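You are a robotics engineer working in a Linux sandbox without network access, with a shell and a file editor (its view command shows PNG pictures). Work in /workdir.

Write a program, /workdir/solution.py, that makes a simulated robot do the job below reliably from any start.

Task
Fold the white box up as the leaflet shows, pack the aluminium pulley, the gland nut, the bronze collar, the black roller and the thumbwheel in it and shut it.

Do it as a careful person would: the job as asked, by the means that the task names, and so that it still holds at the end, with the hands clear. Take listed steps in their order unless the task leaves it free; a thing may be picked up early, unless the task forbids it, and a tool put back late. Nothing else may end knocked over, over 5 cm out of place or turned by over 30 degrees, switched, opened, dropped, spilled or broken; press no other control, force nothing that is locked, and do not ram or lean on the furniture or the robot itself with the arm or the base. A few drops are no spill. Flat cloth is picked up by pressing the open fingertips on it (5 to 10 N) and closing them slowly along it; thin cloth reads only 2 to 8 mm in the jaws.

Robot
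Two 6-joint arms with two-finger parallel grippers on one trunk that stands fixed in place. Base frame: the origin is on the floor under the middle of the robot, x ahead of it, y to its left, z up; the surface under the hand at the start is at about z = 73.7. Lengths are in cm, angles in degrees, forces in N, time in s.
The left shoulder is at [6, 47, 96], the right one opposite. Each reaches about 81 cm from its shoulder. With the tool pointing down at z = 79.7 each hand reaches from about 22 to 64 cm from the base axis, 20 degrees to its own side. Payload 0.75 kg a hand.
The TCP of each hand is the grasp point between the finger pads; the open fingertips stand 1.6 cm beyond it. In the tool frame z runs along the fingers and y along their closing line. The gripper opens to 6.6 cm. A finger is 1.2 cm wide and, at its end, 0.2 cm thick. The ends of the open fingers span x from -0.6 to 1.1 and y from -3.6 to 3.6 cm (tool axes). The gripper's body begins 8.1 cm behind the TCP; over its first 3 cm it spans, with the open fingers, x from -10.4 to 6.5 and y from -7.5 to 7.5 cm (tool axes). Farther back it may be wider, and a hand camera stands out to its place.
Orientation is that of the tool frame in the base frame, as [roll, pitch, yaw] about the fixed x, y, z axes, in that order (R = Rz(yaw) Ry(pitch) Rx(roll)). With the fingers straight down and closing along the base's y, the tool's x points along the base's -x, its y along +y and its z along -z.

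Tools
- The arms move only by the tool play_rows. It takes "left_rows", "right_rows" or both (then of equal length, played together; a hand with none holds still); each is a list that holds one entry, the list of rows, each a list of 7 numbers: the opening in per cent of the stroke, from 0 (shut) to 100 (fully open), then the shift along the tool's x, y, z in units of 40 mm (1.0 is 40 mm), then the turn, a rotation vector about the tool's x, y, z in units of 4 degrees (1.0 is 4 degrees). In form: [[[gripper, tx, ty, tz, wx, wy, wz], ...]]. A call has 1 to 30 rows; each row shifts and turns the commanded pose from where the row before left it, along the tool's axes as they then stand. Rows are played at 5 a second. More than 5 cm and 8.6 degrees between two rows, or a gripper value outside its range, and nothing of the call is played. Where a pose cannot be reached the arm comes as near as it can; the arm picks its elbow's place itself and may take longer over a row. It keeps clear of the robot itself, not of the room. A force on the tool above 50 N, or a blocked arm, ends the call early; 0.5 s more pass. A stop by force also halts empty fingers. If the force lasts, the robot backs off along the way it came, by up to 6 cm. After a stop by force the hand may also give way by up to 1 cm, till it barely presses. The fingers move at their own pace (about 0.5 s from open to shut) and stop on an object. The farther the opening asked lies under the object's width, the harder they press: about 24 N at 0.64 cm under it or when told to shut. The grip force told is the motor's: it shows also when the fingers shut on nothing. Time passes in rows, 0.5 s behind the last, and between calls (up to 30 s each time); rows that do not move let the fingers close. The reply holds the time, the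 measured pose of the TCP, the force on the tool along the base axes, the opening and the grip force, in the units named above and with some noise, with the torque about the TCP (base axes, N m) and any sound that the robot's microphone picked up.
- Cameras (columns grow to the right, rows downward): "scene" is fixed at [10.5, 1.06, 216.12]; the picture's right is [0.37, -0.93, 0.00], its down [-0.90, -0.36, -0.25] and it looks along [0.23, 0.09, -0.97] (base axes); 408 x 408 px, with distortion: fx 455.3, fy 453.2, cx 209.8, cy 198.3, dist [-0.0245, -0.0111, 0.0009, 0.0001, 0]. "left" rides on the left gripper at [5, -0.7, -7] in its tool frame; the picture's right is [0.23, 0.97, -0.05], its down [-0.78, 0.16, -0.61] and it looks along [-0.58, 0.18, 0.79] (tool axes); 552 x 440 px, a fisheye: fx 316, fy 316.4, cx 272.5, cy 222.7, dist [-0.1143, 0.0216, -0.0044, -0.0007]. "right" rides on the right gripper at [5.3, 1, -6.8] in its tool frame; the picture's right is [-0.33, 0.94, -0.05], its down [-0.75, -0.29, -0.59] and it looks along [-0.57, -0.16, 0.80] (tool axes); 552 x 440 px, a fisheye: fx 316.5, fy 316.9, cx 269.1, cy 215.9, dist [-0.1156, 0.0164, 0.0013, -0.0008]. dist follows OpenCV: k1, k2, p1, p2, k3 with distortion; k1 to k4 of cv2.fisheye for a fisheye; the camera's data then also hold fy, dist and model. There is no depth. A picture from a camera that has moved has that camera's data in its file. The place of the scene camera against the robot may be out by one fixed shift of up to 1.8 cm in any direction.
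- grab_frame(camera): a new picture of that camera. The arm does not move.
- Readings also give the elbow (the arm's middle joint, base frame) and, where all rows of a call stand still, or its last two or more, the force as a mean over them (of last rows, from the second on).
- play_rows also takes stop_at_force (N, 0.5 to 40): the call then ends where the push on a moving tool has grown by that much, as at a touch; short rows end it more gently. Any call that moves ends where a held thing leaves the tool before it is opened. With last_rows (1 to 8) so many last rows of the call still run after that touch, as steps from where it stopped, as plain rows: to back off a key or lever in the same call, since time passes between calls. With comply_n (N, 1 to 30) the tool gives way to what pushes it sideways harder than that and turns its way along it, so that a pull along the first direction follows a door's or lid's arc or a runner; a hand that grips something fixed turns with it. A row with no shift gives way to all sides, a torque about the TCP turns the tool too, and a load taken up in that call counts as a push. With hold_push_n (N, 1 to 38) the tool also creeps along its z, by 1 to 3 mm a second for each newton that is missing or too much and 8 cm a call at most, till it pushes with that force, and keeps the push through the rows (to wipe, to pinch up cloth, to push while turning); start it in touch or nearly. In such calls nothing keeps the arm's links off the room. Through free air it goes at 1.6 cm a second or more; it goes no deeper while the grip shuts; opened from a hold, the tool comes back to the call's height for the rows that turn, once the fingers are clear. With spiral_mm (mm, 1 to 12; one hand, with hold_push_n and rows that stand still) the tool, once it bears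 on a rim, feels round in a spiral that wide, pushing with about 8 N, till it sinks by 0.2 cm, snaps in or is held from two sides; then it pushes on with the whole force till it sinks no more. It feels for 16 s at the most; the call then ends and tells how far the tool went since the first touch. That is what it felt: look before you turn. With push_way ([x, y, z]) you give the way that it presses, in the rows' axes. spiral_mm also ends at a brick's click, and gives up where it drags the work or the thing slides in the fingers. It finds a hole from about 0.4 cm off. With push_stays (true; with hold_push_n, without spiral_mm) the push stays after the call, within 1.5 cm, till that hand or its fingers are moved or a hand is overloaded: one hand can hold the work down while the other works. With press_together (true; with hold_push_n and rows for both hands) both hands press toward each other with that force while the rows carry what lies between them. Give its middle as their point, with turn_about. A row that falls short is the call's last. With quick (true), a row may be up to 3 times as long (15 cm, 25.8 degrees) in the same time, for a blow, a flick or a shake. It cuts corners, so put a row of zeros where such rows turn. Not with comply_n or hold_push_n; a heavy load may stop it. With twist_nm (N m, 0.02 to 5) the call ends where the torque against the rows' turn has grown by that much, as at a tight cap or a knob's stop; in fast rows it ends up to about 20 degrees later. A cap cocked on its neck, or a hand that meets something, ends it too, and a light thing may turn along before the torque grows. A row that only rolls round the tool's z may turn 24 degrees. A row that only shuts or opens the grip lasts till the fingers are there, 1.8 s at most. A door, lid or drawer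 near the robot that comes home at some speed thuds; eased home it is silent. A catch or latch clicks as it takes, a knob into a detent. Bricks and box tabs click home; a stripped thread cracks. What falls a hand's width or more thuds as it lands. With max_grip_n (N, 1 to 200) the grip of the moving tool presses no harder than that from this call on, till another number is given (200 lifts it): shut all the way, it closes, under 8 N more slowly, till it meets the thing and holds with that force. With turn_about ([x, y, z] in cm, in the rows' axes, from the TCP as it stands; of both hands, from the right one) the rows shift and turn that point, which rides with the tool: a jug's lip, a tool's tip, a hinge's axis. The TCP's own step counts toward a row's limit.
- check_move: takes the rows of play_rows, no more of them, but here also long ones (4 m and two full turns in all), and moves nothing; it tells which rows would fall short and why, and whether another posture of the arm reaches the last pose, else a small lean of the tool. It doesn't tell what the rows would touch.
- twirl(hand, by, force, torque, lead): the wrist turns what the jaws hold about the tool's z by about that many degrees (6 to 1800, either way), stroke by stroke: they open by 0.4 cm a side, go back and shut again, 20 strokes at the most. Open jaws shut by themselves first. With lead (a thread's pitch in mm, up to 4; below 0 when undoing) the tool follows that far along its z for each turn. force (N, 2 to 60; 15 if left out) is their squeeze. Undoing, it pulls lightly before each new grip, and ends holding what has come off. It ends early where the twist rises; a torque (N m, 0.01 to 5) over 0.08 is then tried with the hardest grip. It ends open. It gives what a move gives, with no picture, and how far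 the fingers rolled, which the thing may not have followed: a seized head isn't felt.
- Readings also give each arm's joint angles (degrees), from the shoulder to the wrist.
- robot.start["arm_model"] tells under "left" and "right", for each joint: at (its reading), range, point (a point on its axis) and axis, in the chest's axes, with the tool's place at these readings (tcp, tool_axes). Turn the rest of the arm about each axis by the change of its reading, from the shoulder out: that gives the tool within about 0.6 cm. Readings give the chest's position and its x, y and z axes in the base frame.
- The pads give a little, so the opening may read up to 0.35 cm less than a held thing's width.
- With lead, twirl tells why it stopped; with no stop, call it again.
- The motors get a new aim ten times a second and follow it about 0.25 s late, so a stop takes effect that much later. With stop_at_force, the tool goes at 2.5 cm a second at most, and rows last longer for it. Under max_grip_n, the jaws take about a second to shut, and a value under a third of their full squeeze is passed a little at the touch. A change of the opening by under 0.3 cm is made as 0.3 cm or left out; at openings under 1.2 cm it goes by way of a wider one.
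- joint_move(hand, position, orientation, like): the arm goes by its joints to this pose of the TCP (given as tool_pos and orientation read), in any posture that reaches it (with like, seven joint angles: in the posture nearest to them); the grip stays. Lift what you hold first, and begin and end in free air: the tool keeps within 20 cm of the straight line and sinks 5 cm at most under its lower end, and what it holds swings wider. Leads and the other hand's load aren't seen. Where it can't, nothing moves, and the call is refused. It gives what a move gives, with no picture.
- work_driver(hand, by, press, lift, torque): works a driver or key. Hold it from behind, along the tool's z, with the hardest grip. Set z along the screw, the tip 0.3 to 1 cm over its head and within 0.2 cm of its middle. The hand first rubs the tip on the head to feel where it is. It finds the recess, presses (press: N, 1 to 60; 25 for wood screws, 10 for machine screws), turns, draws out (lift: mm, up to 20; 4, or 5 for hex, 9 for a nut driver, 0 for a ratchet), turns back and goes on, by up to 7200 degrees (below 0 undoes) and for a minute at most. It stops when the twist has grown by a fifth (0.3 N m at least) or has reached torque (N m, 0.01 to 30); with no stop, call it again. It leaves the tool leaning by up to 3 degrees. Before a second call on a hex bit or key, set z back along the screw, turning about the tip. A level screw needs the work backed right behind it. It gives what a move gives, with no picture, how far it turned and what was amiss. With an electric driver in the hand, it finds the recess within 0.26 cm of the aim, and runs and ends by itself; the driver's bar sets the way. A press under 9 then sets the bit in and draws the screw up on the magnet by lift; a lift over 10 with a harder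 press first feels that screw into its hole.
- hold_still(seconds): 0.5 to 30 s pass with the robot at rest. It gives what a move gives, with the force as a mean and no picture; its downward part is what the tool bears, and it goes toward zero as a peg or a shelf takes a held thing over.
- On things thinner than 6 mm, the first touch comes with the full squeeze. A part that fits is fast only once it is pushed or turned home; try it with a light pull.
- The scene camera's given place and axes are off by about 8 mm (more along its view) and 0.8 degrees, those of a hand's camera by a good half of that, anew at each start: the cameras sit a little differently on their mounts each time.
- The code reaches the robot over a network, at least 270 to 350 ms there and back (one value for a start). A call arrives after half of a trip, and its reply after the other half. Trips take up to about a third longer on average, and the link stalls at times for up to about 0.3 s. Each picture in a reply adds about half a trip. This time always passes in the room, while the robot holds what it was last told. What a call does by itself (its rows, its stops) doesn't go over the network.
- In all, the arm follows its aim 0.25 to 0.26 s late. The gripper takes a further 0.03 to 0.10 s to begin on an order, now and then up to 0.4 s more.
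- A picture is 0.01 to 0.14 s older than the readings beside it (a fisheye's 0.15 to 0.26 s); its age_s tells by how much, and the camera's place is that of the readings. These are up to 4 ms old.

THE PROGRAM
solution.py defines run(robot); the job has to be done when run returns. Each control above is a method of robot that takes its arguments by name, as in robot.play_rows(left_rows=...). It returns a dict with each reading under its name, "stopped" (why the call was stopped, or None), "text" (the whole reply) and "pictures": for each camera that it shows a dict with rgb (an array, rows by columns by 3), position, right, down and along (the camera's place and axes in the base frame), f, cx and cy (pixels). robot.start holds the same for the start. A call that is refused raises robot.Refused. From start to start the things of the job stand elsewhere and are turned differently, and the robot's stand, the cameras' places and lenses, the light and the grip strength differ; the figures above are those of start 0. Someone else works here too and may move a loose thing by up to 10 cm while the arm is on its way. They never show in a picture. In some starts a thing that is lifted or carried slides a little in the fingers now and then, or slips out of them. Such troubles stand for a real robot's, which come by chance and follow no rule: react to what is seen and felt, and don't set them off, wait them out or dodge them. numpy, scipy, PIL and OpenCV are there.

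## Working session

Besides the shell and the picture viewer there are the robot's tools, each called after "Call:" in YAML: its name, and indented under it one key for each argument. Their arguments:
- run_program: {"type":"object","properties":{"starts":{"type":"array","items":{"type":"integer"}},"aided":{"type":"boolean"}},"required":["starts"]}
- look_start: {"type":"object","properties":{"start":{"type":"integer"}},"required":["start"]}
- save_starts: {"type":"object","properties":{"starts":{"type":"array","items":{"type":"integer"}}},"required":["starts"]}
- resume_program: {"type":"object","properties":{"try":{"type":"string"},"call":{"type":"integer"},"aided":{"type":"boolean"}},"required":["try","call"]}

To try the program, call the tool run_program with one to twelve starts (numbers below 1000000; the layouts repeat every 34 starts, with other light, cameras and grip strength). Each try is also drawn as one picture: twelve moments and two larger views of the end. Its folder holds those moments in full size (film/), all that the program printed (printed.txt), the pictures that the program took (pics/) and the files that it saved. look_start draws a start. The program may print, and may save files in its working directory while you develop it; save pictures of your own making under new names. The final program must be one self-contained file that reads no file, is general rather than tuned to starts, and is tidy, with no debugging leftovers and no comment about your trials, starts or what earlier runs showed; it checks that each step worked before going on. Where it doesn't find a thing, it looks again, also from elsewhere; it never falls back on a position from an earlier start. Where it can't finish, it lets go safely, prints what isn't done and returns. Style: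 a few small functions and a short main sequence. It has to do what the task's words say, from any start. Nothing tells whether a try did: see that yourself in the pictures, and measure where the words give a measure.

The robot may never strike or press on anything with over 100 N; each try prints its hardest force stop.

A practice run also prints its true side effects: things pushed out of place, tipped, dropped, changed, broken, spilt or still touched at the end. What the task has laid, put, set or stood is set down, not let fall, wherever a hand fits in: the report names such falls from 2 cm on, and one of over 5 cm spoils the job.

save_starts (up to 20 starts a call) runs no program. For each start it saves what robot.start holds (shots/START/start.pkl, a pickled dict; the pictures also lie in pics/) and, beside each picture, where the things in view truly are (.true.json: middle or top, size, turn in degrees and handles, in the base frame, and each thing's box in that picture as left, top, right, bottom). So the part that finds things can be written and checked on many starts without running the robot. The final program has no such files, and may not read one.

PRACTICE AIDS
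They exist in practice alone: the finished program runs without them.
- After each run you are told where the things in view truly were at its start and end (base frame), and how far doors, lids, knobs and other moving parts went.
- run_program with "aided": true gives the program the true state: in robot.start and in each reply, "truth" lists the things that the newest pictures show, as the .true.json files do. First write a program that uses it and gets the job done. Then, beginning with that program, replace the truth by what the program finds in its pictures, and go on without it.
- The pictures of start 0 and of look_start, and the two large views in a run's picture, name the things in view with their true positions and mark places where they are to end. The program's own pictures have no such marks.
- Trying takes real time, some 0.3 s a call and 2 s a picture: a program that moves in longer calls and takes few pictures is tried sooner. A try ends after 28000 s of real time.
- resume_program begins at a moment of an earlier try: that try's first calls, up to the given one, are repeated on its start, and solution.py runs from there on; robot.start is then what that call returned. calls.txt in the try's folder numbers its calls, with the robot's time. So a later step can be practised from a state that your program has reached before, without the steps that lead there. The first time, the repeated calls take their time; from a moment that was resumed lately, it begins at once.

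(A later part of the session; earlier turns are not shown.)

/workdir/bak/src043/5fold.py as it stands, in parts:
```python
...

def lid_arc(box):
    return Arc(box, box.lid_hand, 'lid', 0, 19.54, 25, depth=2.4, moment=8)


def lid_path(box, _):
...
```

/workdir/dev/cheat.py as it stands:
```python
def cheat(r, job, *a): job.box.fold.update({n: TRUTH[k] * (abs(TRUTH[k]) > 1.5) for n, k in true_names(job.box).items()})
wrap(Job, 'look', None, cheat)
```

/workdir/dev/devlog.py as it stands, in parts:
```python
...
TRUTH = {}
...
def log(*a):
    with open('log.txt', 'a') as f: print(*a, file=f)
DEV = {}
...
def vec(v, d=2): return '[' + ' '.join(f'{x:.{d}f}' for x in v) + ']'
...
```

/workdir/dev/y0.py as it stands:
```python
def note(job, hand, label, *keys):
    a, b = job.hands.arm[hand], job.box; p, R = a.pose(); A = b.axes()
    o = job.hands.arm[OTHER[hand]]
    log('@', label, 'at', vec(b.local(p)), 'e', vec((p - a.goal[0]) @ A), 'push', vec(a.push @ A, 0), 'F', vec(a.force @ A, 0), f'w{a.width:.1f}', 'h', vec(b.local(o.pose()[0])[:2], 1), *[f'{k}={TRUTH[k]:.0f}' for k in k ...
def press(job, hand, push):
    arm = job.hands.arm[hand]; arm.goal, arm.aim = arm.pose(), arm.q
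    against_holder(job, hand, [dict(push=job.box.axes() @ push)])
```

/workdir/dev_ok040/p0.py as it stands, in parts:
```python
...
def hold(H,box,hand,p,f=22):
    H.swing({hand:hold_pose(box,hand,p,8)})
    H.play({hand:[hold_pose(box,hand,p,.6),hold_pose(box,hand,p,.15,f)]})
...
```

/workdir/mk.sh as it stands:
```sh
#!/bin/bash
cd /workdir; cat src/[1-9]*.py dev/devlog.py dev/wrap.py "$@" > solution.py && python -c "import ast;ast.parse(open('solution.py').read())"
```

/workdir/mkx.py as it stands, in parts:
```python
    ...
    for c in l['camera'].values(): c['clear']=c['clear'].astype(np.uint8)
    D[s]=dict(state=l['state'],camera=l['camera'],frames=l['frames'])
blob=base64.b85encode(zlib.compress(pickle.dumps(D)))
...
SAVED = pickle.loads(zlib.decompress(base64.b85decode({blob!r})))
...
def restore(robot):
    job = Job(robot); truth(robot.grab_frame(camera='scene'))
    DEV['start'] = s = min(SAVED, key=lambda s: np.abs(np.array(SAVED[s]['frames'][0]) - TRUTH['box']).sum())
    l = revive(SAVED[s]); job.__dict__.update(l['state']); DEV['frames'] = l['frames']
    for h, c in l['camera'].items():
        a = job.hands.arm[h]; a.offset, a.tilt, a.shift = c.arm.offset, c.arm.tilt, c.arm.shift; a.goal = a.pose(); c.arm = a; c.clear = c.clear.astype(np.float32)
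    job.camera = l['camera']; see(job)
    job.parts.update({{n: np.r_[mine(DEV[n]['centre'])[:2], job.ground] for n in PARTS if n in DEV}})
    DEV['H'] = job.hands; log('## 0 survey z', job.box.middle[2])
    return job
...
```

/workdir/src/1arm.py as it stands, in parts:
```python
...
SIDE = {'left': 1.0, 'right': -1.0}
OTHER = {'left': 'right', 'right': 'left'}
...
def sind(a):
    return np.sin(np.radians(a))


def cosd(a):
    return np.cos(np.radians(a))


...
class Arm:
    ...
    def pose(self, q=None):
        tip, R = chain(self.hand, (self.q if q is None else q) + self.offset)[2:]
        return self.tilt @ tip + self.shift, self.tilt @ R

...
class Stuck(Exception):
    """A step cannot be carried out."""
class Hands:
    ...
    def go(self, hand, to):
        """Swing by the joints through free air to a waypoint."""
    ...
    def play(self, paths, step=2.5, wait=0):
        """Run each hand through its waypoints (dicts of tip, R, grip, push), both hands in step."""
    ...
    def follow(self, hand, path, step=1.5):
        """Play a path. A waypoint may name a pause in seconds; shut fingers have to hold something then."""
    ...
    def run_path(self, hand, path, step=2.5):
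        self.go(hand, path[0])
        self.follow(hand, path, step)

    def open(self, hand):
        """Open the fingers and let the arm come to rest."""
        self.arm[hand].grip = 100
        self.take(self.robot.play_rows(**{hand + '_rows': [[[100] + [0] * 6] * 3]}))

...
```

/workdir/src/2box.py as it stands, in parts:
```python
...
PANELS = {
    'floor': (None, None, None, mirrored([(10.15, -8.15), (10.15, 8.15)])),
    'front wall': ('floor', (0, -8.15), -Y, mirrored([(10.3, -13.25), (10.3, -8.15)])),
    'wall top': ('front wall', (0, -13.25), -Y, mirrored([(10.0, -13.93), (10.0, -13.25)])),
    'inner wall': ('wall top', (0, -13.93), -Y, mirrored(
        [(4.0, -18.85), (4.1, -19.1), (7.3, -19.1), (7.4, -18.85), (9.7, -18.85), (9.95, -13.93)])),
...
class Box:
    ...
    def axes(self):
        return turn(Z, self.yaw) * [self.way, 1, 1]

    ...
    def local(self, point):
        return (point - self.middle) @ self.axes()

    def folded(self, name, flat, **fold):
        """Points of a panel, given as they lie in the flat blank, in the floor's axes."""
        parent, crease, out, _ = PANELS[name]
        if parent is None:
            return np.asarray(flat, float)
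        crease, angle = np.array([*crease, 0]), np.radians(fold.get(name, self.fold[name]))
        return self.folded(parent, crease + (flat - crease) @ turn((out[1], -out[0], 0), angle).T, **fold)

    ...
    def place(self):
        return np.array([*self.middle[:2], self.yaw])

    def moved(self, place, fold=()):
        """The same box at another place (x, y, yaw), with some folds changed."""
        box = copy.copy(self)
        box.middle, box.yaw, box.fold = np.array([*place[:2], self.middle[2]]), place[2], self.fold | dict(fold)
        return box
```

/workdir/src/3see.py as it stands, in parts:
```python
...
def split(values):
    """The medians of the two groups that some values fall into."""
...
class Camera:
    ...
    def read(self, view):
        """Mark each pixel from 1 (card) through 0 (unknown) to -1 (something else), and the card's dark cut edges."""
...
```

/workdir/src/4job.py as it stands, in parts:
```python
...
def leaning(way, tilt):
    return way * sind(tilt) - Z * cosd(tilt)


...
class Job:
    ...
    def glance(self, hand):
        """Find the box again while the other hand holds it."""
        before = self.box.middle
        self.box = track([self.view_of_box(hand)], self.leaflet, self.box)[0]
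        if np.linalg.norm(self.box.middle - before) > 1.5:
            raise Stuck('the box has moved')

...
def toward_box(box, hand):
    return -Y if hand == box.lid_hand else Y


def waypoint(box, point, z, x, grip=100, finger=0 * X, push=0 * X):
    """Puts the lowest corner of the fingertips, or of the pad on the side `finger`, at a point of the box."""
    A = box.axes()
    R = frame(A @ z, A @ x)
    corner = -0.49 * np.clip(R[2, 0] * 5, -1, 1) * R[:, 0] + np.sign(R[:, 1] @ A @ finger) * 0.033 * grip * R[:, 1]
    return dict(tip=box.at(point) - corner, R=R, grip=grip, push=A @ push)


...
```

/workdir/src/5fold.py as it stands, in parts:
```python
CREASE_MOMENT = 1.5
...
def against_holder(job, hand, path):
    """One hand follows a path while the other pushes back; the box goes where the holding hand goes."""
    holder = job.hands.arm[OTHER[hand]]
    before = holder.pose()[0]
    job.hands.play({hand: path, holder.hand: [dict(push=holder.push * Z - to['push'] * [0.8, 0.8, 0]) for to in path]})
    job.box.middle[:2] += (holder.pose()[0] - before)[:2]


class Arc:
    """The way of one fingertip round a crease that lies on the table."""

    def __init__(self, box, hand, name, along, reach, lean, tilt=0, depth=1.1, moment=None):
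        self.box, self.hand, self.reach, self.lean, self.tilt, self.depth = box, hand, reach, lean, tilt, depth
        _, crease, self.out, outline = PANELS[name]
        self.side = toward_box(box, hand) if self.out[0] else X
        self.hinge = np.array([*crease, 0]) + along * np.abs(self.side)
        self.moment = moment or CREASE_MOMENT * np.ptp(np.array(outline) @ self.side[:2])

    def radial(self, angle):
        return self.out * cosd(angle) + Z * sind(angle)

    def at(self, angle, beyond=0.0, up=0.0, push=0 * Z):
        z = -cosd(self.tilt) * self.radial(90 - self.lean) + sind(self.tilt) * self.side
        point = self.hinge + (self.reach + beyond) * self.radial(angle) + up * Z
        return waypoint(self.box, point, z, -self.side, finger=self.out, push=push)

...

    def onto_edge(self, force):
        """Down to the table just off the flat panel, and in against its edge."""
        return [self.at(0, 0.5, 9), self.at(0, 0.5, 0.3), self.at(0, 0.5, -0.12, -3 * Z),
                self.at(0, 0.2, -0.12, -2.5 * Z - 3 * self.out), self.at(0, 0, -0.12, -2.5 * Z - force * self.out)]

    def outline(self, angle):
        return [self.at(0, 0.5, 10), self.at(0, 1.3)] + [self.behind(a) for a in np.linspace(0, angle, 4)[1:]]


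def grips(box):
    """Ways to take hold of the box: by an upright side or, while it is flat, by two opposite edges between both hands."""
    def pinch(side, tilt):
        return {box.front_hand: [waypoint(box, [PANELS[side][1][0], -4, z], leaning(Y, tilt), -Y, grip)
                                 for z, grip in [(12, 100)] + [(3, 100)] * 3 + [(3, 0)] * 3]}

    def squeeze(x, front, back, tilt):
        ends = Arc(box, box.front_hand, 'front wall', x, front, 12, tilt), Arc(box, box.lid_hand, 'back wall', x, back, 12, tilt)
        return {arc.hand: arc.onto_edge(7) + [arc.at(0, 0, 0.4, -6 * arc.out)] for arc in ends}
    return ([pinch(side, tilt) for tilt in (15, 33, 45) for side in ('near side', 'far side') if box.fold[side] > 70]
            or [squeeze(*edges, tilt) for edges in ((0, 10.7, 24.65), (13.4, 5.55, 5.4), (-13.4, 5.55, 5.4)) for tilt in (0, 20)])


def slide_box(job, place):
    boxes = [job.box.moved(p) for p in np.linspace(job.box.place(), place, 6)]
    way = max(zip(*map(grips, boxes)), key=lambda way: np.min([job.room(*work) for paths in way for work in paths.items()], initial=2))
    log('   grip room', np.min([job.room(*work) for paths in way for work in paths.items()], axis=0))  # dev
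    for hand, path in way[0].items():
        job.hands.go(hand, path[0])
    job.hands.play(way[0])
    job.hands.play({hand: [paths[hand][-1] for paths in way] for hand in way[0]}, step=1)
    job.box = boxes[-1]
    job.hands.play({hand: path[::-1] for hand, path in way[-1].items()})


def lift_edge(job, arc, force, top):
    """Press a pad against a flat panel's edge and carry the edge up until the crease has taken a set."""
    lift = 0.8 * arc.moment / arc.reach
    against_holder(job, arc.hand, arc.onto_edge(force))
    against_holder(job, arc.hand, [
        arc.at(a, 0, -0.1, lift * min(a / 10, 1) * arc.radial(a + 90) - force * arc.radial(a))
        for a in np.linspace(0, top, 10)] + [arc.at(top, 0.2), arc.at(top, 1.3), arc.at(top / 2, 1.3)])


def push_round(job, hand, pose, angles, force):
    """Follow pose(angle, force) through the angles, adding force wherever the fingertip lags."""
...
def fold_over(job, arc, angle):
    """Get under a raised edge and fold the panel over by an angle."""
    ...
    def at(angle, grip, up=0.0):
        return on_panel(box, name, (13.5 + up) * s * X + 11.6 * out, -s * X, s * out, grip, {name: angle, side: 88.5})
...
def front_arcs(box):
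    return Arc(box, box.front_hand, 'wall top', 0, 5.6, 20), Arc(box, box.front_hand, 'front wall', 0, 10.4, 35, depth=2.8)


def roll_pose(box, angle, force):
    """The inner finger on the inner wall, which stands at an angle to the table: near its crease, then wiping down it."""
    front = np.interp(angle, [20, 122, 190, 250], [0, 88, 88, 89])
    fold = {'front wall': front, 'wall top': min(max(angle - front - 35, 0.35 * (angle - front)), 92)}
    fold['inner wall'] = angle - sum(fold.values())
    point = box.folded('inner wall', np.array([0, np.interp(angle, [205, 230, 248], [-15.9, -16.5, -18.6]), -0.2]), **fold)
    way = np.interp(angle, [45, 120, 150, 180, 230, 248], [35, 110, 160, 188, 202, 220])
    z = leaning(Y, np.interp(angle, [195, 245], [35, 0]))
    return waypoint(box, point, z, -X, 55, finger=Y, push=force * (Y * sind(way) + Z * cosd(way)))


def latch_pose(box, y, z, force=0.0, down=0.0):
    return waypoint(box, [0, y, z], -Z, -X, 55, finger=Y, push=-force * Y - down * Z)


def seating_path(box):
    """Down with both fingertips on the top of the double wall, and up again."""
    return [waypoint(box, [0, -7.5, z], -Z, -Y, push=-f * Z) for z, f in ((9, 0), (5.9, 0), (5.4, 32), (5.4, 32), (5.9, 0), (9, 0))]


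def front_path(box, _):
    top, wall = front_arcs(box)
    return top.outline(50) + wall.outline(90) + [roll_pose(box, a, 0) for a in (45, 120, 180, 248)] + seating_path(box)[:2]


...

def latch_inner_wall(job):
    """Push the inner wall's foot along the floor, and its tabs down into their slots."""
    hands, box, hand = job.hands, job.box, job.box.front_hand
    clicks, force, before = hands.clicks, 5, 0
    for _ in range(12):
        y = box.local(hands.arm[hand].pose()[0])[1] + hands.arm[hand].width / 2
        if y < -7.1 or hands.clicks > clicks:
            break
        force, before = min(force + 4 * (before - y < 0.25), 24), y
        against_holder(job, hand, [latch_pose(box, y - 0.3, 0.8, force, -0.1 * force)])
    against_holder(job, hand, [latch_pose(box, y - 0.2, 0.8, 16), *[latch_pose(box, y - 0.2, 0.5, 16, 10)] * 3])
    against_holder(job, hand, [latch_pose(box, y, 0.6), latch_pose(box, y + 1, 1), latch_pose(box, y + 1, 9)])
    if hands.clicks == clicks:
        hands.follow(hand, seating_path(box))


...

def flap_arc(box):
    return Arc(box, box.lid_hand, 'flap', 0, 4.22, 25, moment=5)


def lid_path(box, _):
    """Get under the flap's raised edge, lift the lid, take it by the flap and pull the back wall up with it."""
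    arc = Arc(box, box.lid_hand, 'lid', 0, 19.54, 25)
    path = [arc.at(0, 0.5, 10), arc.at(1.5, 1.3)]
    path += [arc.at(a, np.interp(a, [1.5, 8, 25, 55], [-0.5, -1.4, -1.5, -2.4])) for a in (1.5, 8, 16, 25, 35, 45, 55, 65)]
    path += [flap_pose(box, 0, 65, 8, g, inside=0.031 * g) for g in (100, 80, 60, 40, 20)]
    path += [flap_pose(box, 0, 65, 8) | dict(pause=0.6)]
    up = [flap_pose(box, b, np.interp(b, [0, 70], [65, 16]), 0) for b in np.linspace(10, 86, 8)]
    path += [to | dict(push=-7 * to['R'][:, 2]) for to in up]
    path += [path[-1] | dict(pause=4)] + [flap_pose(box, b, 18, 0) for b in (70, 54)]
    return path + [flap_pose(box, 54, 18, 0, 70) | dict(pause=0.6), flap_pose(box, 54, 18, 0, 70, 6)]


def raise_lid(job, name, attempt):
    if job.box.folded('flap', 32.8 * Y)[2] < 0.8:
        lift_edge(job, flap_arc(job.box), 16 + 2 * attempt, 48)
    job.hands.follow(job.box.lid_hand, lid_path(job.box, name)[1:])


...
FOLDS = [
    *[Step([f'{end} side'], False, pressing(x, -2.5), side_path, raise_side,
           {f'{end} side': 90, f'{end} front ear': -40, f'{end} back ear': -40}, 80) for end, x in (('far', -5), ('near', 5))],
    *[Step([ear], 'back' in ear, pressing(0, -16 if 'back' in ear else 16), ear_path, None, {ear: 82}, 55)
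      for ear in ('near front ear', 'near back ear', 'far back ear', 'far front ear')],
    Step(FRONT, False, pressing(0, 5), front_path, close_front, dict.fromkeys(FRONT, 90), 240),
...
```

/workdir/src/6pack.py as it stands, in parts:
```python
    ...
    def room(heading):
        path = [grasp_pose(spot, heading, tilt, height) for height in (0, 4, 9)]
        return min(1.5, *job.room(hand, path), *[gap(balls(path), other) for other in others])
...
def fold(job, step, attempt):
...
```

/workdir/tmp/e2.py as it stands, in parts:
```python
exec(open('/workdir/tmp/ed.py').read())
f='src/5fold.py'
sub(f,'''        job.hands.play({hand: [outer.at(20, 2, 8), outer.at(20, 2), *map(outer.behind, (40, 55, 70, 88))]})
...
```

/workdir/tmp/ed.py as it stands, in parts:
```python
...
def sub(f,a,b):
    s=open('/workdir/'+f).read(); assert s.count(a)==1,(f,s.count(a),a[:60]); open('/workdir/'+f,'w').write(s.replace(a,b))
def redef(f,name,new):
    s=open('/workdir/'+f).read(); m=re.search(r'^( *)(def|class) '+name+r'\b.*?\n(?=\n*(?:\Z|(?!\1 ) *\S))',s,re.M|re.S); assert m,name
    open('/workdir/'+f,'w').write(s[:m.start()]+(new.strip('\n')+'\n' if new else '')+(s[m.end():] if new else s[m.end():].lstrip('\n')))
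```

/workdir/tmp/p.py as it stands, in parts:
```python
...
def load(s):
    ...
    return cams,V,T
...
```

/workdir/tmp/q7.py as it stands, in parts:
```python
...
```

```bash
cd /workdir && python seg.py 044:14 'front wall' 0 8:-2 F T I; python seg.py 044:3 'front wall' 0 10:-2 F T I;  python seg.py 044:0 'front wall' 0 10:-2 F T I
```

```text
-- 044:14 left 583.0
[-.1 -5.3 9.9]e[-.1 .2 .4]p[0 1 0] 69 16 45
[-.2 -14.5 13.7]e[-.1 .0 .1] 32 6 24
[-.3 -16.4 2.5]e[-.1 .1 .1]w3.6 32 6 24
[.1 -8.8 6.6]e[.2 .3 .1]p[0 5 -2]w3.6 88 8 27
[.1 -7.7 5.9]e[.2 .3 .0]p[0 3 -8]w3.6 90 16 44
[.1 -7.2 4.4]e[.2 .1 0]p[-0 -1 -8]w3.6 90 25 74
[.0 -7.7 3.4]e[.1 -.2 -.3]p[-0 -3 -11]w3.6 90 26 104
[-.1 -7.6 3.1]e[.0 -.1 -.1]p[-0 -3 -8]w3.6 90 25 113
[-.2 -7.6 2.8]e[-.1 0 .1]p[-0 -3 -7]w3.6 90 23 120
[-.4 -7.5 2.0]e[-.3 -.1 .2]p[-0 -4 -7]w3.6 90 24 126
[-.5 -7.5 1.3]e[-.4 .0 .5]p[-0 -6 -7]w3.6 90 28 127
[-.5 -7.6 .8]e[-.4 -.2 -.1]p[-0 -7 -8]w3.6 90 32 126
[-.5 -7.9 .7]e[-.4 .1 -.1]p[-0 -5 0]w3.7 90 34 126
[-.5 -8.2 .6]e[-.4 0 -.2]p[-0 -9 1]w3.7 90 37 126
[-.5 -8.8 .4]e[-.4 -.4 -.4]p[-0 -13 1]w3.8 91 46 126
[-.5 -9.3 .4]e[-.4 -.3 -.4]p[-0 -13 1]w3.8 91 54 125
[-.4 -9.5 .1]e[-.3 -.1 -.4]p[-0 -16 -10]w3.9 91 58 122
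[0 -8.2 9.1]e[.1 .2 .1]w3.6 52 30 74
-- 044:3 right 585.0
[.0 -16.6 2.6]e[.0 0 .1]w3.6 31 17 12
[-.2 -8.9 6.5]e[-.2 .3 .0]p[0 5 -2]w3.6 87 21 13
[-.2 -7.7 5.9]e[-.2 .3 .0]p[0 3 -8]w3.6 90 34 21
[-.2 -7.2 4.5]e[-.2 .2 .1]p[-0 -1 -8]w3.6 90 65 25
[-.2 -7.6 3.6]e[-.1 -.1 -.1]p[-0 -3 -11]w3.6 87 93 25
[-.1 -7.8 3.4]e[-.1 -.2 .2]p[-0 -3 -10]w3.6 88 98 35
[.1 -8.0 2.7]e[.1 -.3 .0]p[-0 -4 -10]w3.6 89 98 53
[.3 -8.0 1.8]e[.3 -.5 .0]p[-0 -5 -9]w3.6 89 97 62
[.4 -7.7 1.4]e[.4 -.1 .5]p[-0 -6 -7]w3.6 89 97 62
[.4 -7.8 1.3]e[.4 -.1 .4]p[-0 -7 -8]w3.6 89 97 62
[.5 -7.8 1.3]e[.4 .3 .5]p[0 -5 0]w3.7 89 97 62
[.4 -7.8 1.3]e[.4 .2 .5]p[0 -9 1]w3.7 89 97 62
[.4 -7.9 1.3]e[.4 .2 .5]p[0 -13 1]w3.8 89 97 63
[.4 -8.0 1.3]e[.4 .2 .5]p[0 -17 2]w3.9 89 96 63
[.4 -8.0 1.3]e[.4 .1 .5]p[0 -21 2]w3.9 89 95 65
[.5 -8.2 1.3]e[.4 .1 .5]p[0 -24 2]w4.0 89 92 69
[.4 -8.5 1.3]e[.4 -.2 .5]p[0 -24 2]w3.9 89 83 83
[.5 -8.6 1.3]e[.4 .0 .5]p[0 -24 2]w3.9 89 80 87
[.4 -8.7 1.3]e[.4 .1 .5]p[0 -24 2]w3.9 89 77 92
[.4 -8.8 1.3]e[.4 .1 .5]p[0 -24 2]w3.9 89 75 95
[.4 -9.0 1.3]e[.4 .0 .5]p[0 -24 2]w3.9 89 72 100
[.4 -9.2 1.3]e[.4 0 .5]p[0 -24 2]w3.9 90 70 105
[.5 -9.2 .9]e[.5 -.2 .4]p[0 -16 -10]w3.8 90 70 109
[.1 -7.9 9.0]e[.1 -.1 0]w3.7 90 70 109
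-- 044:0 right 581.0
[.0 -16.5 2.5]e[-.1 .1 .1]w3.6 39 6 14
[-.1 -8.8 6.6]e[-.2 .3 .1]p[-0 5 -2]w3.5 90 9 18
[-.1 -7.8 5.8]e[-.2 .2 0]p[-0 3 -8]w3.6 90 24 33
[0 -7.2 4.4]e[-.1 .2 .0]p[0 -1 -8]w3.7 90 58 33
[0 -7.7 3.4]e[-.1 -.2 -.4]p[0 -3 -11]w3.7 87 91 31
[.1 -7.5 3.2]e[0 .0 .0]p[0 -3 -8]w3.6 88 97 31
[.2 -7.5 2.9]e[.1 .1 .1]p[0 -3 -8]w3.6 88 97 40
[.4 -7.7 1.7]e[.3 -.3 -.1]p[0 -5 -8]w3.6 89 98 57
[.4 -7.7 .9]e[.3 -.1 .1]p[0 -5 -6]w3.7 89 97 62
[.4 -7.8 1.0]e[.3 .2 .2]p[0 -5 0]w3.7 89 97 62
[.4 -7.9 1.0]e[.3 .2 .2]p[0 -9 1]w3.8 89 97 63
[.4 -7.9 1.0]e[.3 .2 .2]p[-0 -13 1]w3.8 89 96 63
[.4 -8.0 1.0]e[.3 .2 .2]p[-0 -17 2]w3.9 89 96 64
[.4 -8.2 1.1]e[.3 -.1 .3]p[-0 -21 2]w3.9 89 88 76
[.4 -8.5 1.1]e[.3 -.1 .3]p[-0 -21 2]w3.9 89 82 85
[.4 -8.9 1.1]e[.3 -.2 .3]p[-0 -24 2]w3.9 89 74 97
[.4 -9.2 1.1]e[.3 -.2 .3]p[-0 -24 2]w3.9 90 70 106
```

```bash
cd /workdir && cat > tmp/r4.py <<'E'
exec(open('/workdir/tmp/q7.py').read().split("if __name__")[0])
import glob
for d in sorted(glob.glob(f'runs/{sys.argv[1]}_start*')):
    try: f=open(d+'/rec.pkl','rb')
    except: continue
    A=[]
    while True:
        try: A.append(pickle.load(f))
        except EOFError: break
    o=[];last=None
    for r in A:
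        t=r['truth']; F,T,I=[t.get(k,0) for k in 'FTI']
        if F+T+I<264 or (F,T,I)==last: continue
        last=F,T,I
        y=-8.15-5.1*cosd(F)-.68*cosd(F+T)-5.17*cosd(F+T+I); z=5.1*sind(F)+.68*sind(F+T)+5.17*sind(F+T+I)
        h=max(SIDE,key=lambda h:r[h]['push'][2]+(r[h]['push'][2]<-30.5)*50); p=r[h]['push']
        o.append(f"{F}/{T}/{I} ({y+7.47:.2f},{z+.07:.2f}) P{np.hypot(*p[:2]):.0f},{-p[2]:.0f}")
        if T>79 and I>95: break
    if o: print(d[5:],' | '.join(o[-7:]))
E
python tmp/r4.py '04[234]'; python tmp/r4.py '029'
```

```text
042_start7 89.9/71.2/109.0 (-0.05,0.22) P0,-0 | 89.9/71.7/108.4 (-0.04,0.21) P0,-0
043_start15 90.0/70.2/109.8 (-0.04,0.23) P0,-0 | 89.7/78.5/101.9 (-0.05,0.14) P18,-0 | 89.6/80.8/99.6 (-0.05,0.11) P18,10
043_start16 90.0/70.1/110.0 (-0.05,0.23) P0,-0 | 89.7/75.7/104.6 (-0.05,0.17) P18,-0 | 89.6/81.2/99.2 (-0.04,0.11) P18,10
043_start2 90.0/70.2/109.9 (-0.05,0.23) P8,-0 | 89.9/70.7/109.4 (-0.05,0.23) P18,-0 | 89.6/80.9/99.5 (-0.04,0.11) P18,10
043_start3 90.1/67.6/112.4 (-0.05,0.26) P0,-0 | 90.1/66.3/113.6 (-0.05,0.27) P18,-0 | 90.0/69.3/110.7 (-0.04,0.24) P18,10 | 89.9/69.7/109.0 (0.07,0.24) P0,-0 | 89.8/69.7/109.0 (0.07,0.24) P0,-0
043_start5 90.5/58.5/120.9 (-0.04,0.35) P0,-0 | 90.6/58.7/120.7 (-0.04,0.35) P18,-0 | 90.5/60.0/119.5 (-0.04,0.33) P18,10 | 90.5/55.3/120.6 (0.25,0.39) P0,-0
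044_start0 89.6/69.8/106.3 (0.31,0.25) P24,-2 | 89.6/80.9/99.6 (-0.05,0.11) P16,10
044_start1 89.6/69.9/105.8 (0.34,0.26) P17,-2 | 89.6/69.9/106.4 (0.29,0.25) P17,-2 | 89.6/82.1/98.3 (-0.04,0.10) P16,10
044_start12 90.6/58.2/121.2 (-0.04,0.35) P16,10 | 90.6/50.3/124.4 (0.32,0.45) P5,-0 | 90.6/58.2/121.1 (-0.04,0.35) P16,10 | 90.7/52.7/124.3 (0.14,0.41) P9,-1 | 90.6/58.3/121.1 (-0.04,0.35) P16,10 | 90.6/49.2/124.7 (0.39,0.46) P5,-0 | 90.6/58.0/121.3 (-0.04,0.35) P16,10
044_start14 90.6/58.0/121.4 (-0.05,0.35) P16,10 | 90.6/50.2/124.7 (0.31,0.45) P5,-0 | 90.7/54.2/123.6 (0.07,0.39) P5,-0 | 90.6/58.2/121.1 (-0.04,0.35) P16,10 | 90.6/48.6/125.3 (0.38,0.47) P5,-0 | 90.7/54.9/123.8 (-0.00,0.38) P9,-1 | 90.6/58.3/121.0 (-0.04,0.35) P16,10
044_start27 89.7/69.7/107.7 (0.19,0.25) P24,-2 | 89.6/81.0/99.4 (-0.04,0.11) P16,10
044_start3 89.5/69.9/105.6 (0.36,0.26) P0,-0 | 89.5/69.9/105.5 (0.37,0.26) P0,-0 | 89.5/69.9/105.4 (0.38,0.26) P0,-0 | 89.5/70.0/105.2 (0.39,0.26) P0,-0 | 89.5/70.0/105.1 (0.40,0.26) P24,2 | 89.5/70.1/105.0 (0.40,0.26) P0,-0 | 89.5/70.1/104.8 (0.42,0.26) P0,-0
044_start33 89.6/69.8/105.9 (0.34,0.26) P17,-2 | 89.7/69.9/106.8 (0.26,0.25) P17,-2 | 89.8/73.4/106.8 (-0.05,0.20) P21,-2 | 89.6/81.3/99.1 (-0.04,0.11) P16,10
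044_start4 89.5/69.9/105.7 (0.35,0.26) P0,-0 | 89.5/69.9/105.6 (0.36,0.26) P20,2 | 89.5/69.9/105.5 (0.37,0.26) P0,-0 | 89.5/69.9/105.3 (0.39,0.26) P0,-0 | 89.5/70.0/105.2 (0.39,0.26) P0,-0 | 89.5/70.0/105.1 (0.40,0.26) P0,-0 | 89.5/70.1/105.0 (0.40,0.26) P0,-0
044_start5 90.6/52.0/122.8 (0.33,0.43) P5,-0 | 90.6/53.4/122.7 (0.22,0.41) P5,-0 | 90.6/56.4/122.5 (-0.01,0.37) P9,-1 | 90.5/59.1/120.3 (-0.04,0.34) P16,10 | 90.5/49.8/123.7 (0.43,0.46) P5,-0 | 90.6/52.5/123.2 (0.25,0.42) P5,-0 | 90.5/59.5/120.0 (-0.05,0.34) P16,10
029_start10 89.7/76.0/104.3 (-0.05,0.17) P16,0 | 89.7/77.4/103.0 (-0.05,0.15) P0,-0 | 89.5/80.1/99.0 (0.07,0.12) P0,-0
```

```bash
cd /workdir && cat tmp/ed.py
cat > tmp/e.py <<'E'
exec(open('/workdir/tmp/ed.py').read())
f='src/5fold.py'
sub(f,'''lean, tilt=0, depth=1.1, moment=None):
        self.box, self.hand, self.reach, self.lean, self.tilt, self.depth = box, hand, reach, lean, tilt, depth
''','''lean, tilt=0, depth=1.1, slant=0):
        self.box, self.hand, self.reach, self.lean, self.tilt, self.depth = box, hand, reach, lean, tilt, depth
''')
sub(f,'''        self.moment = moment or CREASE_MOMENT * np.ptp(np.array(outline) @ self.side[:2])
''','''        self.moment, self.slant = CREASE_MOMENT * np.ptp(np.array(outline) @ self.side[:2]), slant * self.side
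''')
sub(f,'''    def onto_edge(self, force):
        """Down to the table just off the flat panel, and in against its edge."""
        return [self.at(0, 0.5, 9), self.at(0, 0.5, 0.3), self.at(0, 0.5, -0.12, -3 * Z),
                self.at(0, 0.2, -0.12, -2.5 * Z - 3 * self.out), self.at(0, 0, -0.12, -2.5 * Z - force * self.out)]
''','''    def on_edge(self, angle, force, lift, beyond=0.0):
        """The fingertip pressed square against the panel's cut edge."""
        return self.at(angle, beyond, -0.12, lift * self.radial(angle + 90) - force * (self.radial(angle) + self.slant))

    def onto_edge(self, force):
        """Down to the table just off the flat panel, and in against its edge."""
        return [self.at(0, 0.5, 9), self.at(0, 0.5, 0.3), self.on_edge(0, 0, -5, 0.5), self.on_edge(0, 3, -2.5, 0.2),
                self.on_edge(0, force, -2.5)]
''')
redef(f,'lift_edge','''def lift_edge(job, arc, force, top):
    """Press a pad against a flat panel's edge and carry the edge up until the crease has taken a set."""
    arm, lift = job.hands.arm[arc.hand], 0.8 * arc.moment / arc.reach
    against_holder(job, arc.hand, arc.onto_edge(0)[:3])
    arc.hinge[2] += np.clip(arm.pose()[0][2] - arm.goal[0][2], -0.5, 0.1)
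    against_holder(job, arc.hand, arc.onto_edge(0.55 * force)[3:])
    against_holder(job, arc.hand, [arc.on_edge(0, force, -2.5)])
    against_holder(job, arc.hand, [arc.on_edge(a, force, lift * min(a / 10, 1)) for a in np.linspace(0, top, 10)]
                   + [arc.at(top, 0.2), arc.at(top, 1.3), arc.at(top / 2, 1.3)])
''')
redef(f,'grips','''def grips(box):
    """Ways to take hold of the box: by an upright side or, while it is flat, by two opposite edges between both hands."""
    def pinch(hand, side, tilt):
        way = toward_box(box, hand)
        return {hand: [waypoint(box, [*PANELS[side][1], z] - 4 * way, leaning(way, tilt), -way, grip)
                       for z, grip in [(12, 100)] + [(3, 100)] * 3 + [(3, 0)] * 3]}

    def squeeze(x, front, back, tilt):
        ends = Arc(box, box.front_hand, 'front wall', x, front, 12, tilt), Arc(box, box.lid_hand, 'back wall', x, back, 12, tilt)
        return {arc.hand: arc.onto_edge(7) + [arc.at(0, 0, 0.4, -6 * arc.out)] for arc in ends}
    hands = [box.front_hand] + [box.lid_hand] * (box.fold['lid'] < 5)
    sides = [side for side in ('near side', 'far side') if box.fold[side] > 70]
    return ([pinch(hand, side, tilt) for tilt in (15, 33, 45) for hand in hands for side in sides]
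            or [squeeze(*edges, tilt) for edges in ((0, 10.7, 24.65), (13.4, 5.55, 5.4), (-13.4, 5.55, 5.4)) for tilt in (0, 20)])
''')
redef(f,'slide_box','''def slide_box(job, place):
    """Slide the box to a place, or as far toward it as any grip has room."""
    def rooms(way):
        return np.minimum.accumulate([np.min([job.room(*work) for work in paths.items()], initial=2) for paths in way])
    boxes = [job.box.moved(p) for p in np.linspace(job.box.place(), place, 6)]
    way = max(zip(*map(grips, boxes)), key=lambda way: (np.sum(rooms(way) > 0), rooms(way)[-1]))
    log('   grip room', rooms(way), list(way[0]))  # dev
    way = way[:max(2, np.sum(rooms(way) > 0))]
    for hand, path in way[0].items():
        job.hands.go(hand, path[0])
    job.hands.play(way[0])
    job.hands.play({hand: [paths[hand][-1] for paths in way] for hand in way[0]}, step=1)
    job.box = boxes[len(way) - 1]
    job.hands.play({hand: path[::-1] for hand, path in way[-1].items()})
''')
sub(f,'''def flap_arc(box):
    return Arc(box, box.lid_hand, 'flap', 0, 4.22, 25, moment=5)
''','''def lid_arc(box):
    """The lid is lifted by the slanting end of a wing, since its flap would buckle."""
    return Arc(box, box.lid_hand, 'lid', 12.2, 13.86, 25, slant=0.34)
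''')
sub(f,'''def lid_path(box, _):
    """Get''','''def back_wall_path(box):
    """Get''')
sub(f,"path = [arc.at(0, 0.5, 10), arc.at(1.5, 1.3)]","path = [arc.at(0, 1.3, 16), arc.at(1.5, 1.3)]")
redef(f,'raise_lid','''def lid_path(box, _):
    return lid_arc(box).outline(60) + back_wall_path(box)


def raise_lid(job, _, attempt):
    arc = lid_arc(job.box)
    if job.box.folded('flap', 32.8 * Y)[2] < 3:
        lift_edge(job, arc, 13 + 2 * attempt, 60)
    job.hands.follow(arc.hand, [arc.at(0, 7, 16)] + back_wall_path(job.box))
''')
E
python tmp/e.py; grep -n 'Fl\|## 5[89]' runs/044_start5/log.txt | grep '##' | tail -3 | cut -c1-80;  for s in 5 14 3 12; do t=$(grep 'STEP front' runs/044_start$s/log.txt | cut -d' ' -f2); echo $s $t; grep -n " $t\.\| $((t-1))\.\| $((t+1))\.\| $((t+2))\.\| $((t+3))\." runs/044_start$s/calls.txt | cut -c1-70; done
```

```text
import re
def sub(f,a,b):
    s=open('/workdir/'+f).read(); assert s.count(a)==1,(f,s.count(a),a[:60]); open('/workdir/'+f,'w').write(s.replace(a,b))
def redef(f,name,new):
    s=open('/workdir/'+f).read(); m=re.search(r'^( *)(def|class) '+name+r'\b.*?\n(?=\n*(?:\Z|(?!\1 ) *\S))',s,re.M|re.S); assert m,name
    open('/workdir/'+f,'w').write(s[:m.start()]+(new.strip('\n')+'\n' if new else '')+(s[m.end():] if new else s[m.end():].lstrip('\n')))
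130:## 597 look p52 box[36.2 -2.5 3.7] err[-0.1 -0.0 -0.2] Rfe=86/85 cpu0.8 
131:### 597 STEP front wall
5 597
287:287 597.2 s joint_move
288:288 600.2 s joint_move
14 573
286:286 573.4 s joint_move
287:287 576.3 s joint_move
3 575
291:291 575.2 s joint_move
292:292 578.2 s joint_move
12 579
275:275 579.0 s joint_move
276:276 581.9 s joint_move
```

```bash
cd /workdir && cat > tmp/e.py <<'E'
exec(open('/workdir/tmp/ed.py').read())
f='src/5fold.py'
sub(f,"[205, 230, 248], [-15.9, -16.5, -18.6]","[205, 230, 248], [-14.55, -16.5, -18.6]")
redef(f,'latch_pose','''def latch_pose(box, z, grip, force=0.0, down=0.0):
    """The fingers astride the double wall."""
    return waypoint(box, [0, -7.8, z], -Z, -X, grip, push=-force * Y - down * Z)
''')
redef(f,'latch_inner_wall','''def latch_inner_wall(job):
    """Squeeze and push the inner wall's foot along the floor, and draw its tabs down into their slots."""
    hands, box, hand = job.hands, job.box, job.box.front_hand
    arm, clicks = hands.arm[hand], hands.clicks
    for force in (8, 16, 22, 25, 25, 25):
        against_holder(job, hand, [latch_pose(box, 1.2, 0, force, -0.2 * force)] * 5)
        if arm.width < 0.4:
            raise Stuck('the front wall has not come up')
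        if arm.width < 1 and force > 8:
            break
    against_holder(job, hand, [latch_pose(box, 0.6, 0, 18, 18)] * 3)
    against_holder(job, hand, [latch_pose(box, 0.6, 0), *[latch_pose(box, 0.6, 100)] * 4, latch_pose(box, 9, 100)])
    if hands.clicks == clicks:
        hands.follow(hand, seating_path(box))
''')
E
python tmp/e.py; cat dev/y0.py > dev/y3.py; cat >> dev/y3.py <<'E'
def experiment(job):
    hands = job.hands; hand = job.box.front_hand; step = FOLDS[6]; arm = hands.arm[hand]
    hands.run_path(OTHER[hand], step.hold(job.box, OTHER[hand])); job.glance(hand)
    box = job.box; (top, wall), roll = front_arcs(box), functools.partial(roll_pose, box)
    hands.go(hand, front_path(box, 0)[0])
    def show(label):
        p, R = arm.pose(); c = box.local(p + arm.width / 2 * R[:, 1] * np.sign(R[:, 1] @ box.axes()[:, 1])) - [0, -8.15, 5.1]
        F, T, I = [TRUTH[k] for k in 'FTI']; h = np.array([-5.1 * cosd(F) - .68 * cosd(F + T), 5.1 * sind(F) - 5.1 + .68 * sind(F + T)]); s = F + T + I
        u = np.array([-cosd(s), sind(s)]); P = arm.push @ box.axes()
        log('@', label, f'r{np.hypot(*c[1:]):.2f} phi{np.degrees(np.arctan2(c[1], c[2])):.0f} d{(c[1:] - h) @ u:.2f} off{(c[1:] - h) @ [-u[1], u[0]]:.2f} P{np.linalg.norm(P):.0f}@{np.degrees(np.arctan2(P[1], P[2])) % 360:.0f} F', vec((arm.force @ box.axes())[1:], 0), f'w{arm.width:.1f} {F:.0f}/{T:.0f}/{I:.0f}')
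        return np.degrees(np.arctan2(c[1], c[2]))
    lift_edge(job, top, 20, 50); show(f'lift {top.hinge[2]:.2f}')
    fold_over(job, wall, 90); show('over')
    first, away = roll(45, 0), box.axes() @ -Y
    job.hands.play({hand: [dict(first, tip=first['tip'] + 4.5 * away + up * Z) for up in (9, 0)] + [first]})
    push_round(job, hand, roll, [45, 120], 5); phi = show('120')
    force = 8
    for i in range(16):
        a = phi + 8
        against_holder(job, hand, [waypoint(box, [0, -8.15 + 1.3 * sind(a), 5.1 + 1.3 * cosd(a)], leaning(Y, 35), -X, 55, Y, force * (Y * cosd(phi + 15) - Z * sind(phi + 15)))])
        before, phi = phi, show(i)
        force = min(force + 3.5 * (phi - before < 10), 38)
        if phi > 110: break
    for a, f in ((205, 14), (220, 12), (230, 11), (240, 10), (248, 10)):
        against_holder(job, hand, [roll(a - 4, f), roll(a, f)]); show(a)
    latch_inner_wall(job); show(f'clicks {hands.clicks}')
E
python mkx.py dev/y3.py 5 14 3 12
```

```text
(no output)
```

Call:
resume_program:
  try: "044_start5"
  call: 287
  aided: true

```text
start 5: the program ran to its end; ended at 609 s after 9 calls; force stops 0; side effects: sample box is still touched; picture: runs/047_start5/film.png
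truly, at the start (base frame, cm): white box middle [44.8, 9.7, 73.8], turned 41.0 degrees; aluminium pulley middle [44.2, -32.3, 74.6], turned -116.0 degrees; white box inside top [44.7, 9.8, 74.0], turned 41.0 degrees; gland nut middle [61.1, 39.1, 74.6], turned 17.0 degrees; bronze collar middle [34.8, -21.5, 74.7], turned -132.0 degrees; black roller middle [53.9, 30.7, 74.6], turned -44.0 degrees; thumbwheel middle [62.3, -18.6, 74.5], turned 67.0 degrees; white box right back ear middle [47.3, 26.1, 73.8], turned to 0.0 degrees (shut 90.0, open 0.0); white box right lid wing middle [39.6, 33.4, 73.8], turned to 0.0 degrees (shut 90.0, open 0.0); white box back wall middle [37.7, 17.8, 73.8], turned to -0.0 degrees (shut 90.0, open 0.0); white box lid middle [31.0, 25.4, 73.8], turned to -0.0 degrees (shut 90.0, open 0.0); white box right side middle [54.4, 18.1, 73.8], turned to 0.0 degrees (shut 90.0, open 0.0); white box lid flap middle [24.6, 32.8, 73.8], turned to 0.0 degrees (shut 90.0, open 0.0); white box left front ear middle [42.4, -6.7, 73.8], turned to -0.0 degrees (shut 90.0, open 0.0); white box left side middle [35.3, 1.3, 73.8], turned to 0.0 degrees (shut 90.0, open 0.0); white box left back ear middle [28.2, 9.3, 73.8], turned to 0.0 degrees (shut 90.0, open 0.0)
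truly, at the end (base frame, cm): white box middle [36.0, -2.7, 73.8], turned 4.0 degrees; aluminium pulley middle [44.2, -32.3, 74.6], turned -116.0 degrees; white box inside top [36.0, -2.6, 74.0], turned 4.0 degrees; gland nut middle [61.1, 39.1, 74.6], turned 17.0 degrees; bronze collar middle [33.8, -38.3, 74.7], turned -169.0 degrees; black roller middle [54.0, 45.7, 74.6], turned -27.0 degrees; thumbwheel middle [62.3, -18.6, 74.5], turned 67.0 degrees; white box back wall middle [35.3, 8.0, 73.8], turned to 0.0 degrees (shut 90.0, open 0.0); white box left back ear middle [28.0, 4.8, 76.6], turned to 85.3 degrees (shut 90.0, open 0.0); white box right back ear middle [42.8, 5.8, 76.5], turned to 84.7 degrees (shut 90.0, open 0.0); white box left side middle [25.7, -3.4, 76.4], turned to 86.1 degrees (shut 90.0, open 0.0); white box right side middle [46.2, -2.1, 76.4], turned to 88.2 degrees (shut 90.0, open 0.0); white box left front ear middle [29.1, -11.2, 76.6], turned to 85.5 degrees (shut 90.0, open 0.0); white box right front ear middle [43.8, -10.3, 76.5], turned to 85.0 degrees (shut 90.0, open 0.0); white box lid middle [34.6, 18.2, 73.8], turned to -0.0 degrees (shut 90.0, open 0.0); white box front wall middle [36.7, -13.4, 73.8], turned to 0.1 degrees (shut 90.0, open 0.0)
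truly, parts that move: white box right back ear turns from 90 (shut) to 0 (open) degrees: 0 at the start, -75.5 to 158.4 on the way, 84.7 at the end; white box right lid wing turns from 90 (shut) to 0 (open) degrees: 0 at the start, 0 to 0.1 on the way, 0.1 at the end; white box back wall turns from 90 (shut) to 0 (open) degrees: -0 at the start, -0.6 to 0.4 on the way, 0 at the end; white box lid turns from 90 (shut) to 0 (open) degrees: -0 at the start, -0 to 1.2 on the way, -0 at the end; white box right side turns from 90 (shut) to 0 (open) degrees: 0 at the start, 0 to 160.4 on the way, 88.2 at the end; white box lid flap turns from 90 (shut) to 0 (open) degrees: 0 at the start, 0 to 0 on the way, 0 at the end; white box left front ear turns from 90 (shut) to 0 (open) degrees: -0 at the start, -69.9 to 160.6 on the way, 85.5 at the end; white box left side turns from 90 (shut) to 0 (open) degrees: 0 at the start, -0.9 to 158.7 on the way, 86.1 at the end
.py", line 1525, in run
    try: experiment(restore(robot))
         ~~~~~~~~~~^^^^^^^^^^^^^^^^
  File "solution.py", line 1537, in experiment
    hands.run_path(OTHER[hand], step.hold(job.box, OTHER[hand])); job.glance(hand)
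                                                                  ~~~~~~~~~~^^^^^^
  File "solution.py", line 1450, in g
    t = time.process_time(); r = f(*a, **k); DEV['cpu'] = f'cpu{time.process_time() - t:.1f}'
                                 ~^^^^^^^^^
  File "solution.py", line 796, in glance
    raise Stuck('the box has moved')
<run_path>.Stuck: the box has moved
```

```bash
cd /workdir; d=$(ls -d runs/* | tail -1); echo $d; grep '@\|CRASH\|Stuck' $d/log.txt | cut -c1-150; tail -9 $d/log.txt | cut -c1-200
```

```text
runs/047_start5
## CRASH Traceback (most recent call last):
    raise Stuck('the box has moved')
<run_path>.Stuck: the box has moved
                                                                  ~~~~~~~~~~^^^^^^
  File "solution.py", line 1450, in g
    t = time.process_time(); r = f(*a, **k); DEV['cpu'] = f'cpu{time.process_time() - t:.1f}'
                                 ~^^^^^^^^^
  File "solution.py", line 796, in glance
    raise Stuck('the box has moved')
<run_path>.Stuck: the box has moved

### 609 END
```

```bash
cd /workdir && python - <<'E'
s=open('mkx.py').read()
s=s.replace("frames=l['frames'])","frames=l['frames'],things=l['things'])")
s=s.replace("np.abs(np.array(SAVED[s]['frames'][0]) - TRUTH['box']).sum())","min(np.abs(np.subtract(t['centre'], DEV[n]['centre'])).sum() for n, t in SAVED[s]['things'].items() if n in DEV))")
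open('mkx.py','w').write(s)
E
python mkx.py dev/y3.py 5 14 3 12
```

```text
(no output)
```

Call:
resume_program:
  try: "044_start5"
  call: 287
  aided: true

```text
start 5: the program ran to its end; ended at 610 s after 9 calls; force stops 0; side effects: sample box is still touched; picture: runs/048_start5/film.png
truly, at the start (base frame, cm): white box middle [44.8, 9.7, 73.8], turned 41.0 degrees; aluminium pulley middle [44.2, -32.3, 74.6], turned -116.0 degrees; white box inside top [44.7, 9.8, 74.0], turned 41.0 degrees; gland nut middle [61.1, 39.1, 74.6], turned 17.0 degrees; bronze collar middle [34.8, -21.5, 74.7], turned -132.0 degrees; black roller middle [53.9, 30.7, 74.6], turned -44.0 degrees; thumbwheel middle [62.3, -18.6, 74.5], turned 67.0 degrees; white box right back ear middle [47.3, 26.1, 73.8], turned to 0.0 degrees (shut 90.0, open 0.0); white box right lid wing middle [39.6, 33.4, 73.8], turned to 0.0 degrees (shut 90.0, open 0.0); white box back wall middle [37.7, 17.8, 73.8], turned to -0.0 degrees (shut 90.0, open 0.0); white box lid middle [31.0, 25.4, 73.8], turned to -0.0 degrees (shut 90.0, open 0.0); white box right side middle [54.4, 18.1, 73.8], turned to 0.0 degrees (shut 90.0, open 0.0); white box lid flap middle [24.6, 32.8, 73.8], turned to 0.0 degrees (shut 90.0, open 0.0); white box left front ear middle [42.4, -6.7, 73.8], turned to -0.0 degrees (shut 90.0, open 0.0); white box left side middle [35.3, 1.3, 73.8], turned to 0.0 degrees (shut 90.0, open 0.0); white box left back ear middle [28.2, 9.3, 73.8], turned to 0.0 degrees (shut 90.0, open 0.0)
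truly, at the end (base frame, cm): white box middle [36.2, -2.7, 73.8], turned 4.0 degrees; aluminium pulley middle [44.2, -32.3, 74.6], turned -116.0 degrees; white box inside top [36.2, -2.6, 74.0], turned 4.0 degrees; gland nut middle [61.1, 39.1, 74.6], turned 17.0 degrees; bronze collar middle [33.8, -38.3, 74.7], turned -169.0 degrees; black roller middle [54.0, 45.7, 74.6], turned -27.0 degrees; thumbwheel middle [62.3, -18.6, 74.5], turned 67.0 degrees; white box back wall middle [35.5, 8.0, 73.8], turned to 0.0 degrees (shut 90.0, open 0.0); white box left back ear middle [28.2, 4.8, 76.6], turned to 85.2 degrees (shut 90.0, open 0.0); white box right back ear middle [43.1, 5.8, 76.5], turned to 84.7 degrees (shut 90.0, open 0.0); white box left side middle [25.9, -3.4, 76.4], turned to 86.1 degrees (shut 90.0, open 0.0); white box right side middle [46.4, -2.1, 76.4], turned to 88.2 degrees (shut 90.0, open 0.0); white box left front ear middle [29.3, -11.2, 76.6], turned to 85.5 degrees (shut 90.0, open 0.0); white box lid middle [34.9, 18.2, 73.8], turned to -0.0 degrees (shut 90.0, open 0.0); white box right front ear middle [44.0, -10.3, 76.5], turned to 85.0 degrees (shut 90.0, open 0.0); white box front wall middle [36.9, -13.4, 73.8], turned to 0.1 degrees (shut 90.0, open 0.0)
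truly, parts that move: white box right back ear turns from 90 (shut) to 0 (open) degrees: 0 at the start, 0 to 84.7 on the way, 84.7 at the end; white box right lid wing turns from 90 (shut) to 0 (open) degrees: 0 at the start, 0 to 0.1 on the way, 0.1 at the end; white box back wall turns from 90 (shut) to 0 (open) degrees: -0 at the start, -0.4 to -0 on the way, 0 at the end; white box lid turns from 90 (shut) to 0 (open) degrees: -0 at the start, -0 to 0.3 on the way, -0 at the end; white box right side turns from 90 (shut) to 0 (open) degrees: 0 at the start, 0 to 88.2 on the way, 88.2 at the end; white box lid flap turns from 90 (shut) to 0 (open) degrees: 0 at the start, 0 to 0 on the way, 0 at the end; white box left front ear turns from 90 (shut) to 0 (open) degrees: -0 at the start, -0 to 85.5 on the way, 85.5 at the end; white box left side turns from 90 (shut) to 0 (open) degrees: 0 at the start, 0 to 86.1 on the way, 86.1 at the end
.py", line 1525, in run
    try: experiment(restore(robot))
         ~~~~~~~~~~^^^^^^^^^^^^^^^^
  File "solution.py", line 1537, in experiment
    hands.run_path(OTHER[hand], step.hold(job.box, OTHER[hand])); job.glance(hand)
                                                                  ~~~~~~~~~~^^^^^^
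  File "solution.py", line 1450, in g
    t = time.process_time(); r = f(*a, **k); DEV['cpu'] = f'cpu{time.process_time() - t:.1f}'
                                 ~^^^^^^^^^
  File "solution.py", line 796, in glance
    raise Stuck('the box has moved')
<run_path>.Stuck: the box has moved
```

```bash
cd /workdir; d=$(ls -d runs/* | tail -1); echo $d; grep '@\|CRASH\|Stuck' $d/log.txt | cut -c1-150; tail -9 $d/log.txt | cut -c1-200
```

```text
runs/048_start5
## CRASH Traceback (most recent call last):
    raise Stuck('the box has moved')
<run_path>.Stuck: the box has moved
                                                                  ~~~~~~~~~~^^^^^^
  File "solution.py", line 1450, in g
    t = time.process_time(); r = f(*a, **k); DEV['cpu'] = f'cpu{time.process_time() - t:.1f}'
                                 ~^^^^^^^^^
  File "solution.py", line 796, in glance
    raise Stuck('the box has moved')
<run_path>.Stuck: the box has moved

### 609 END
```

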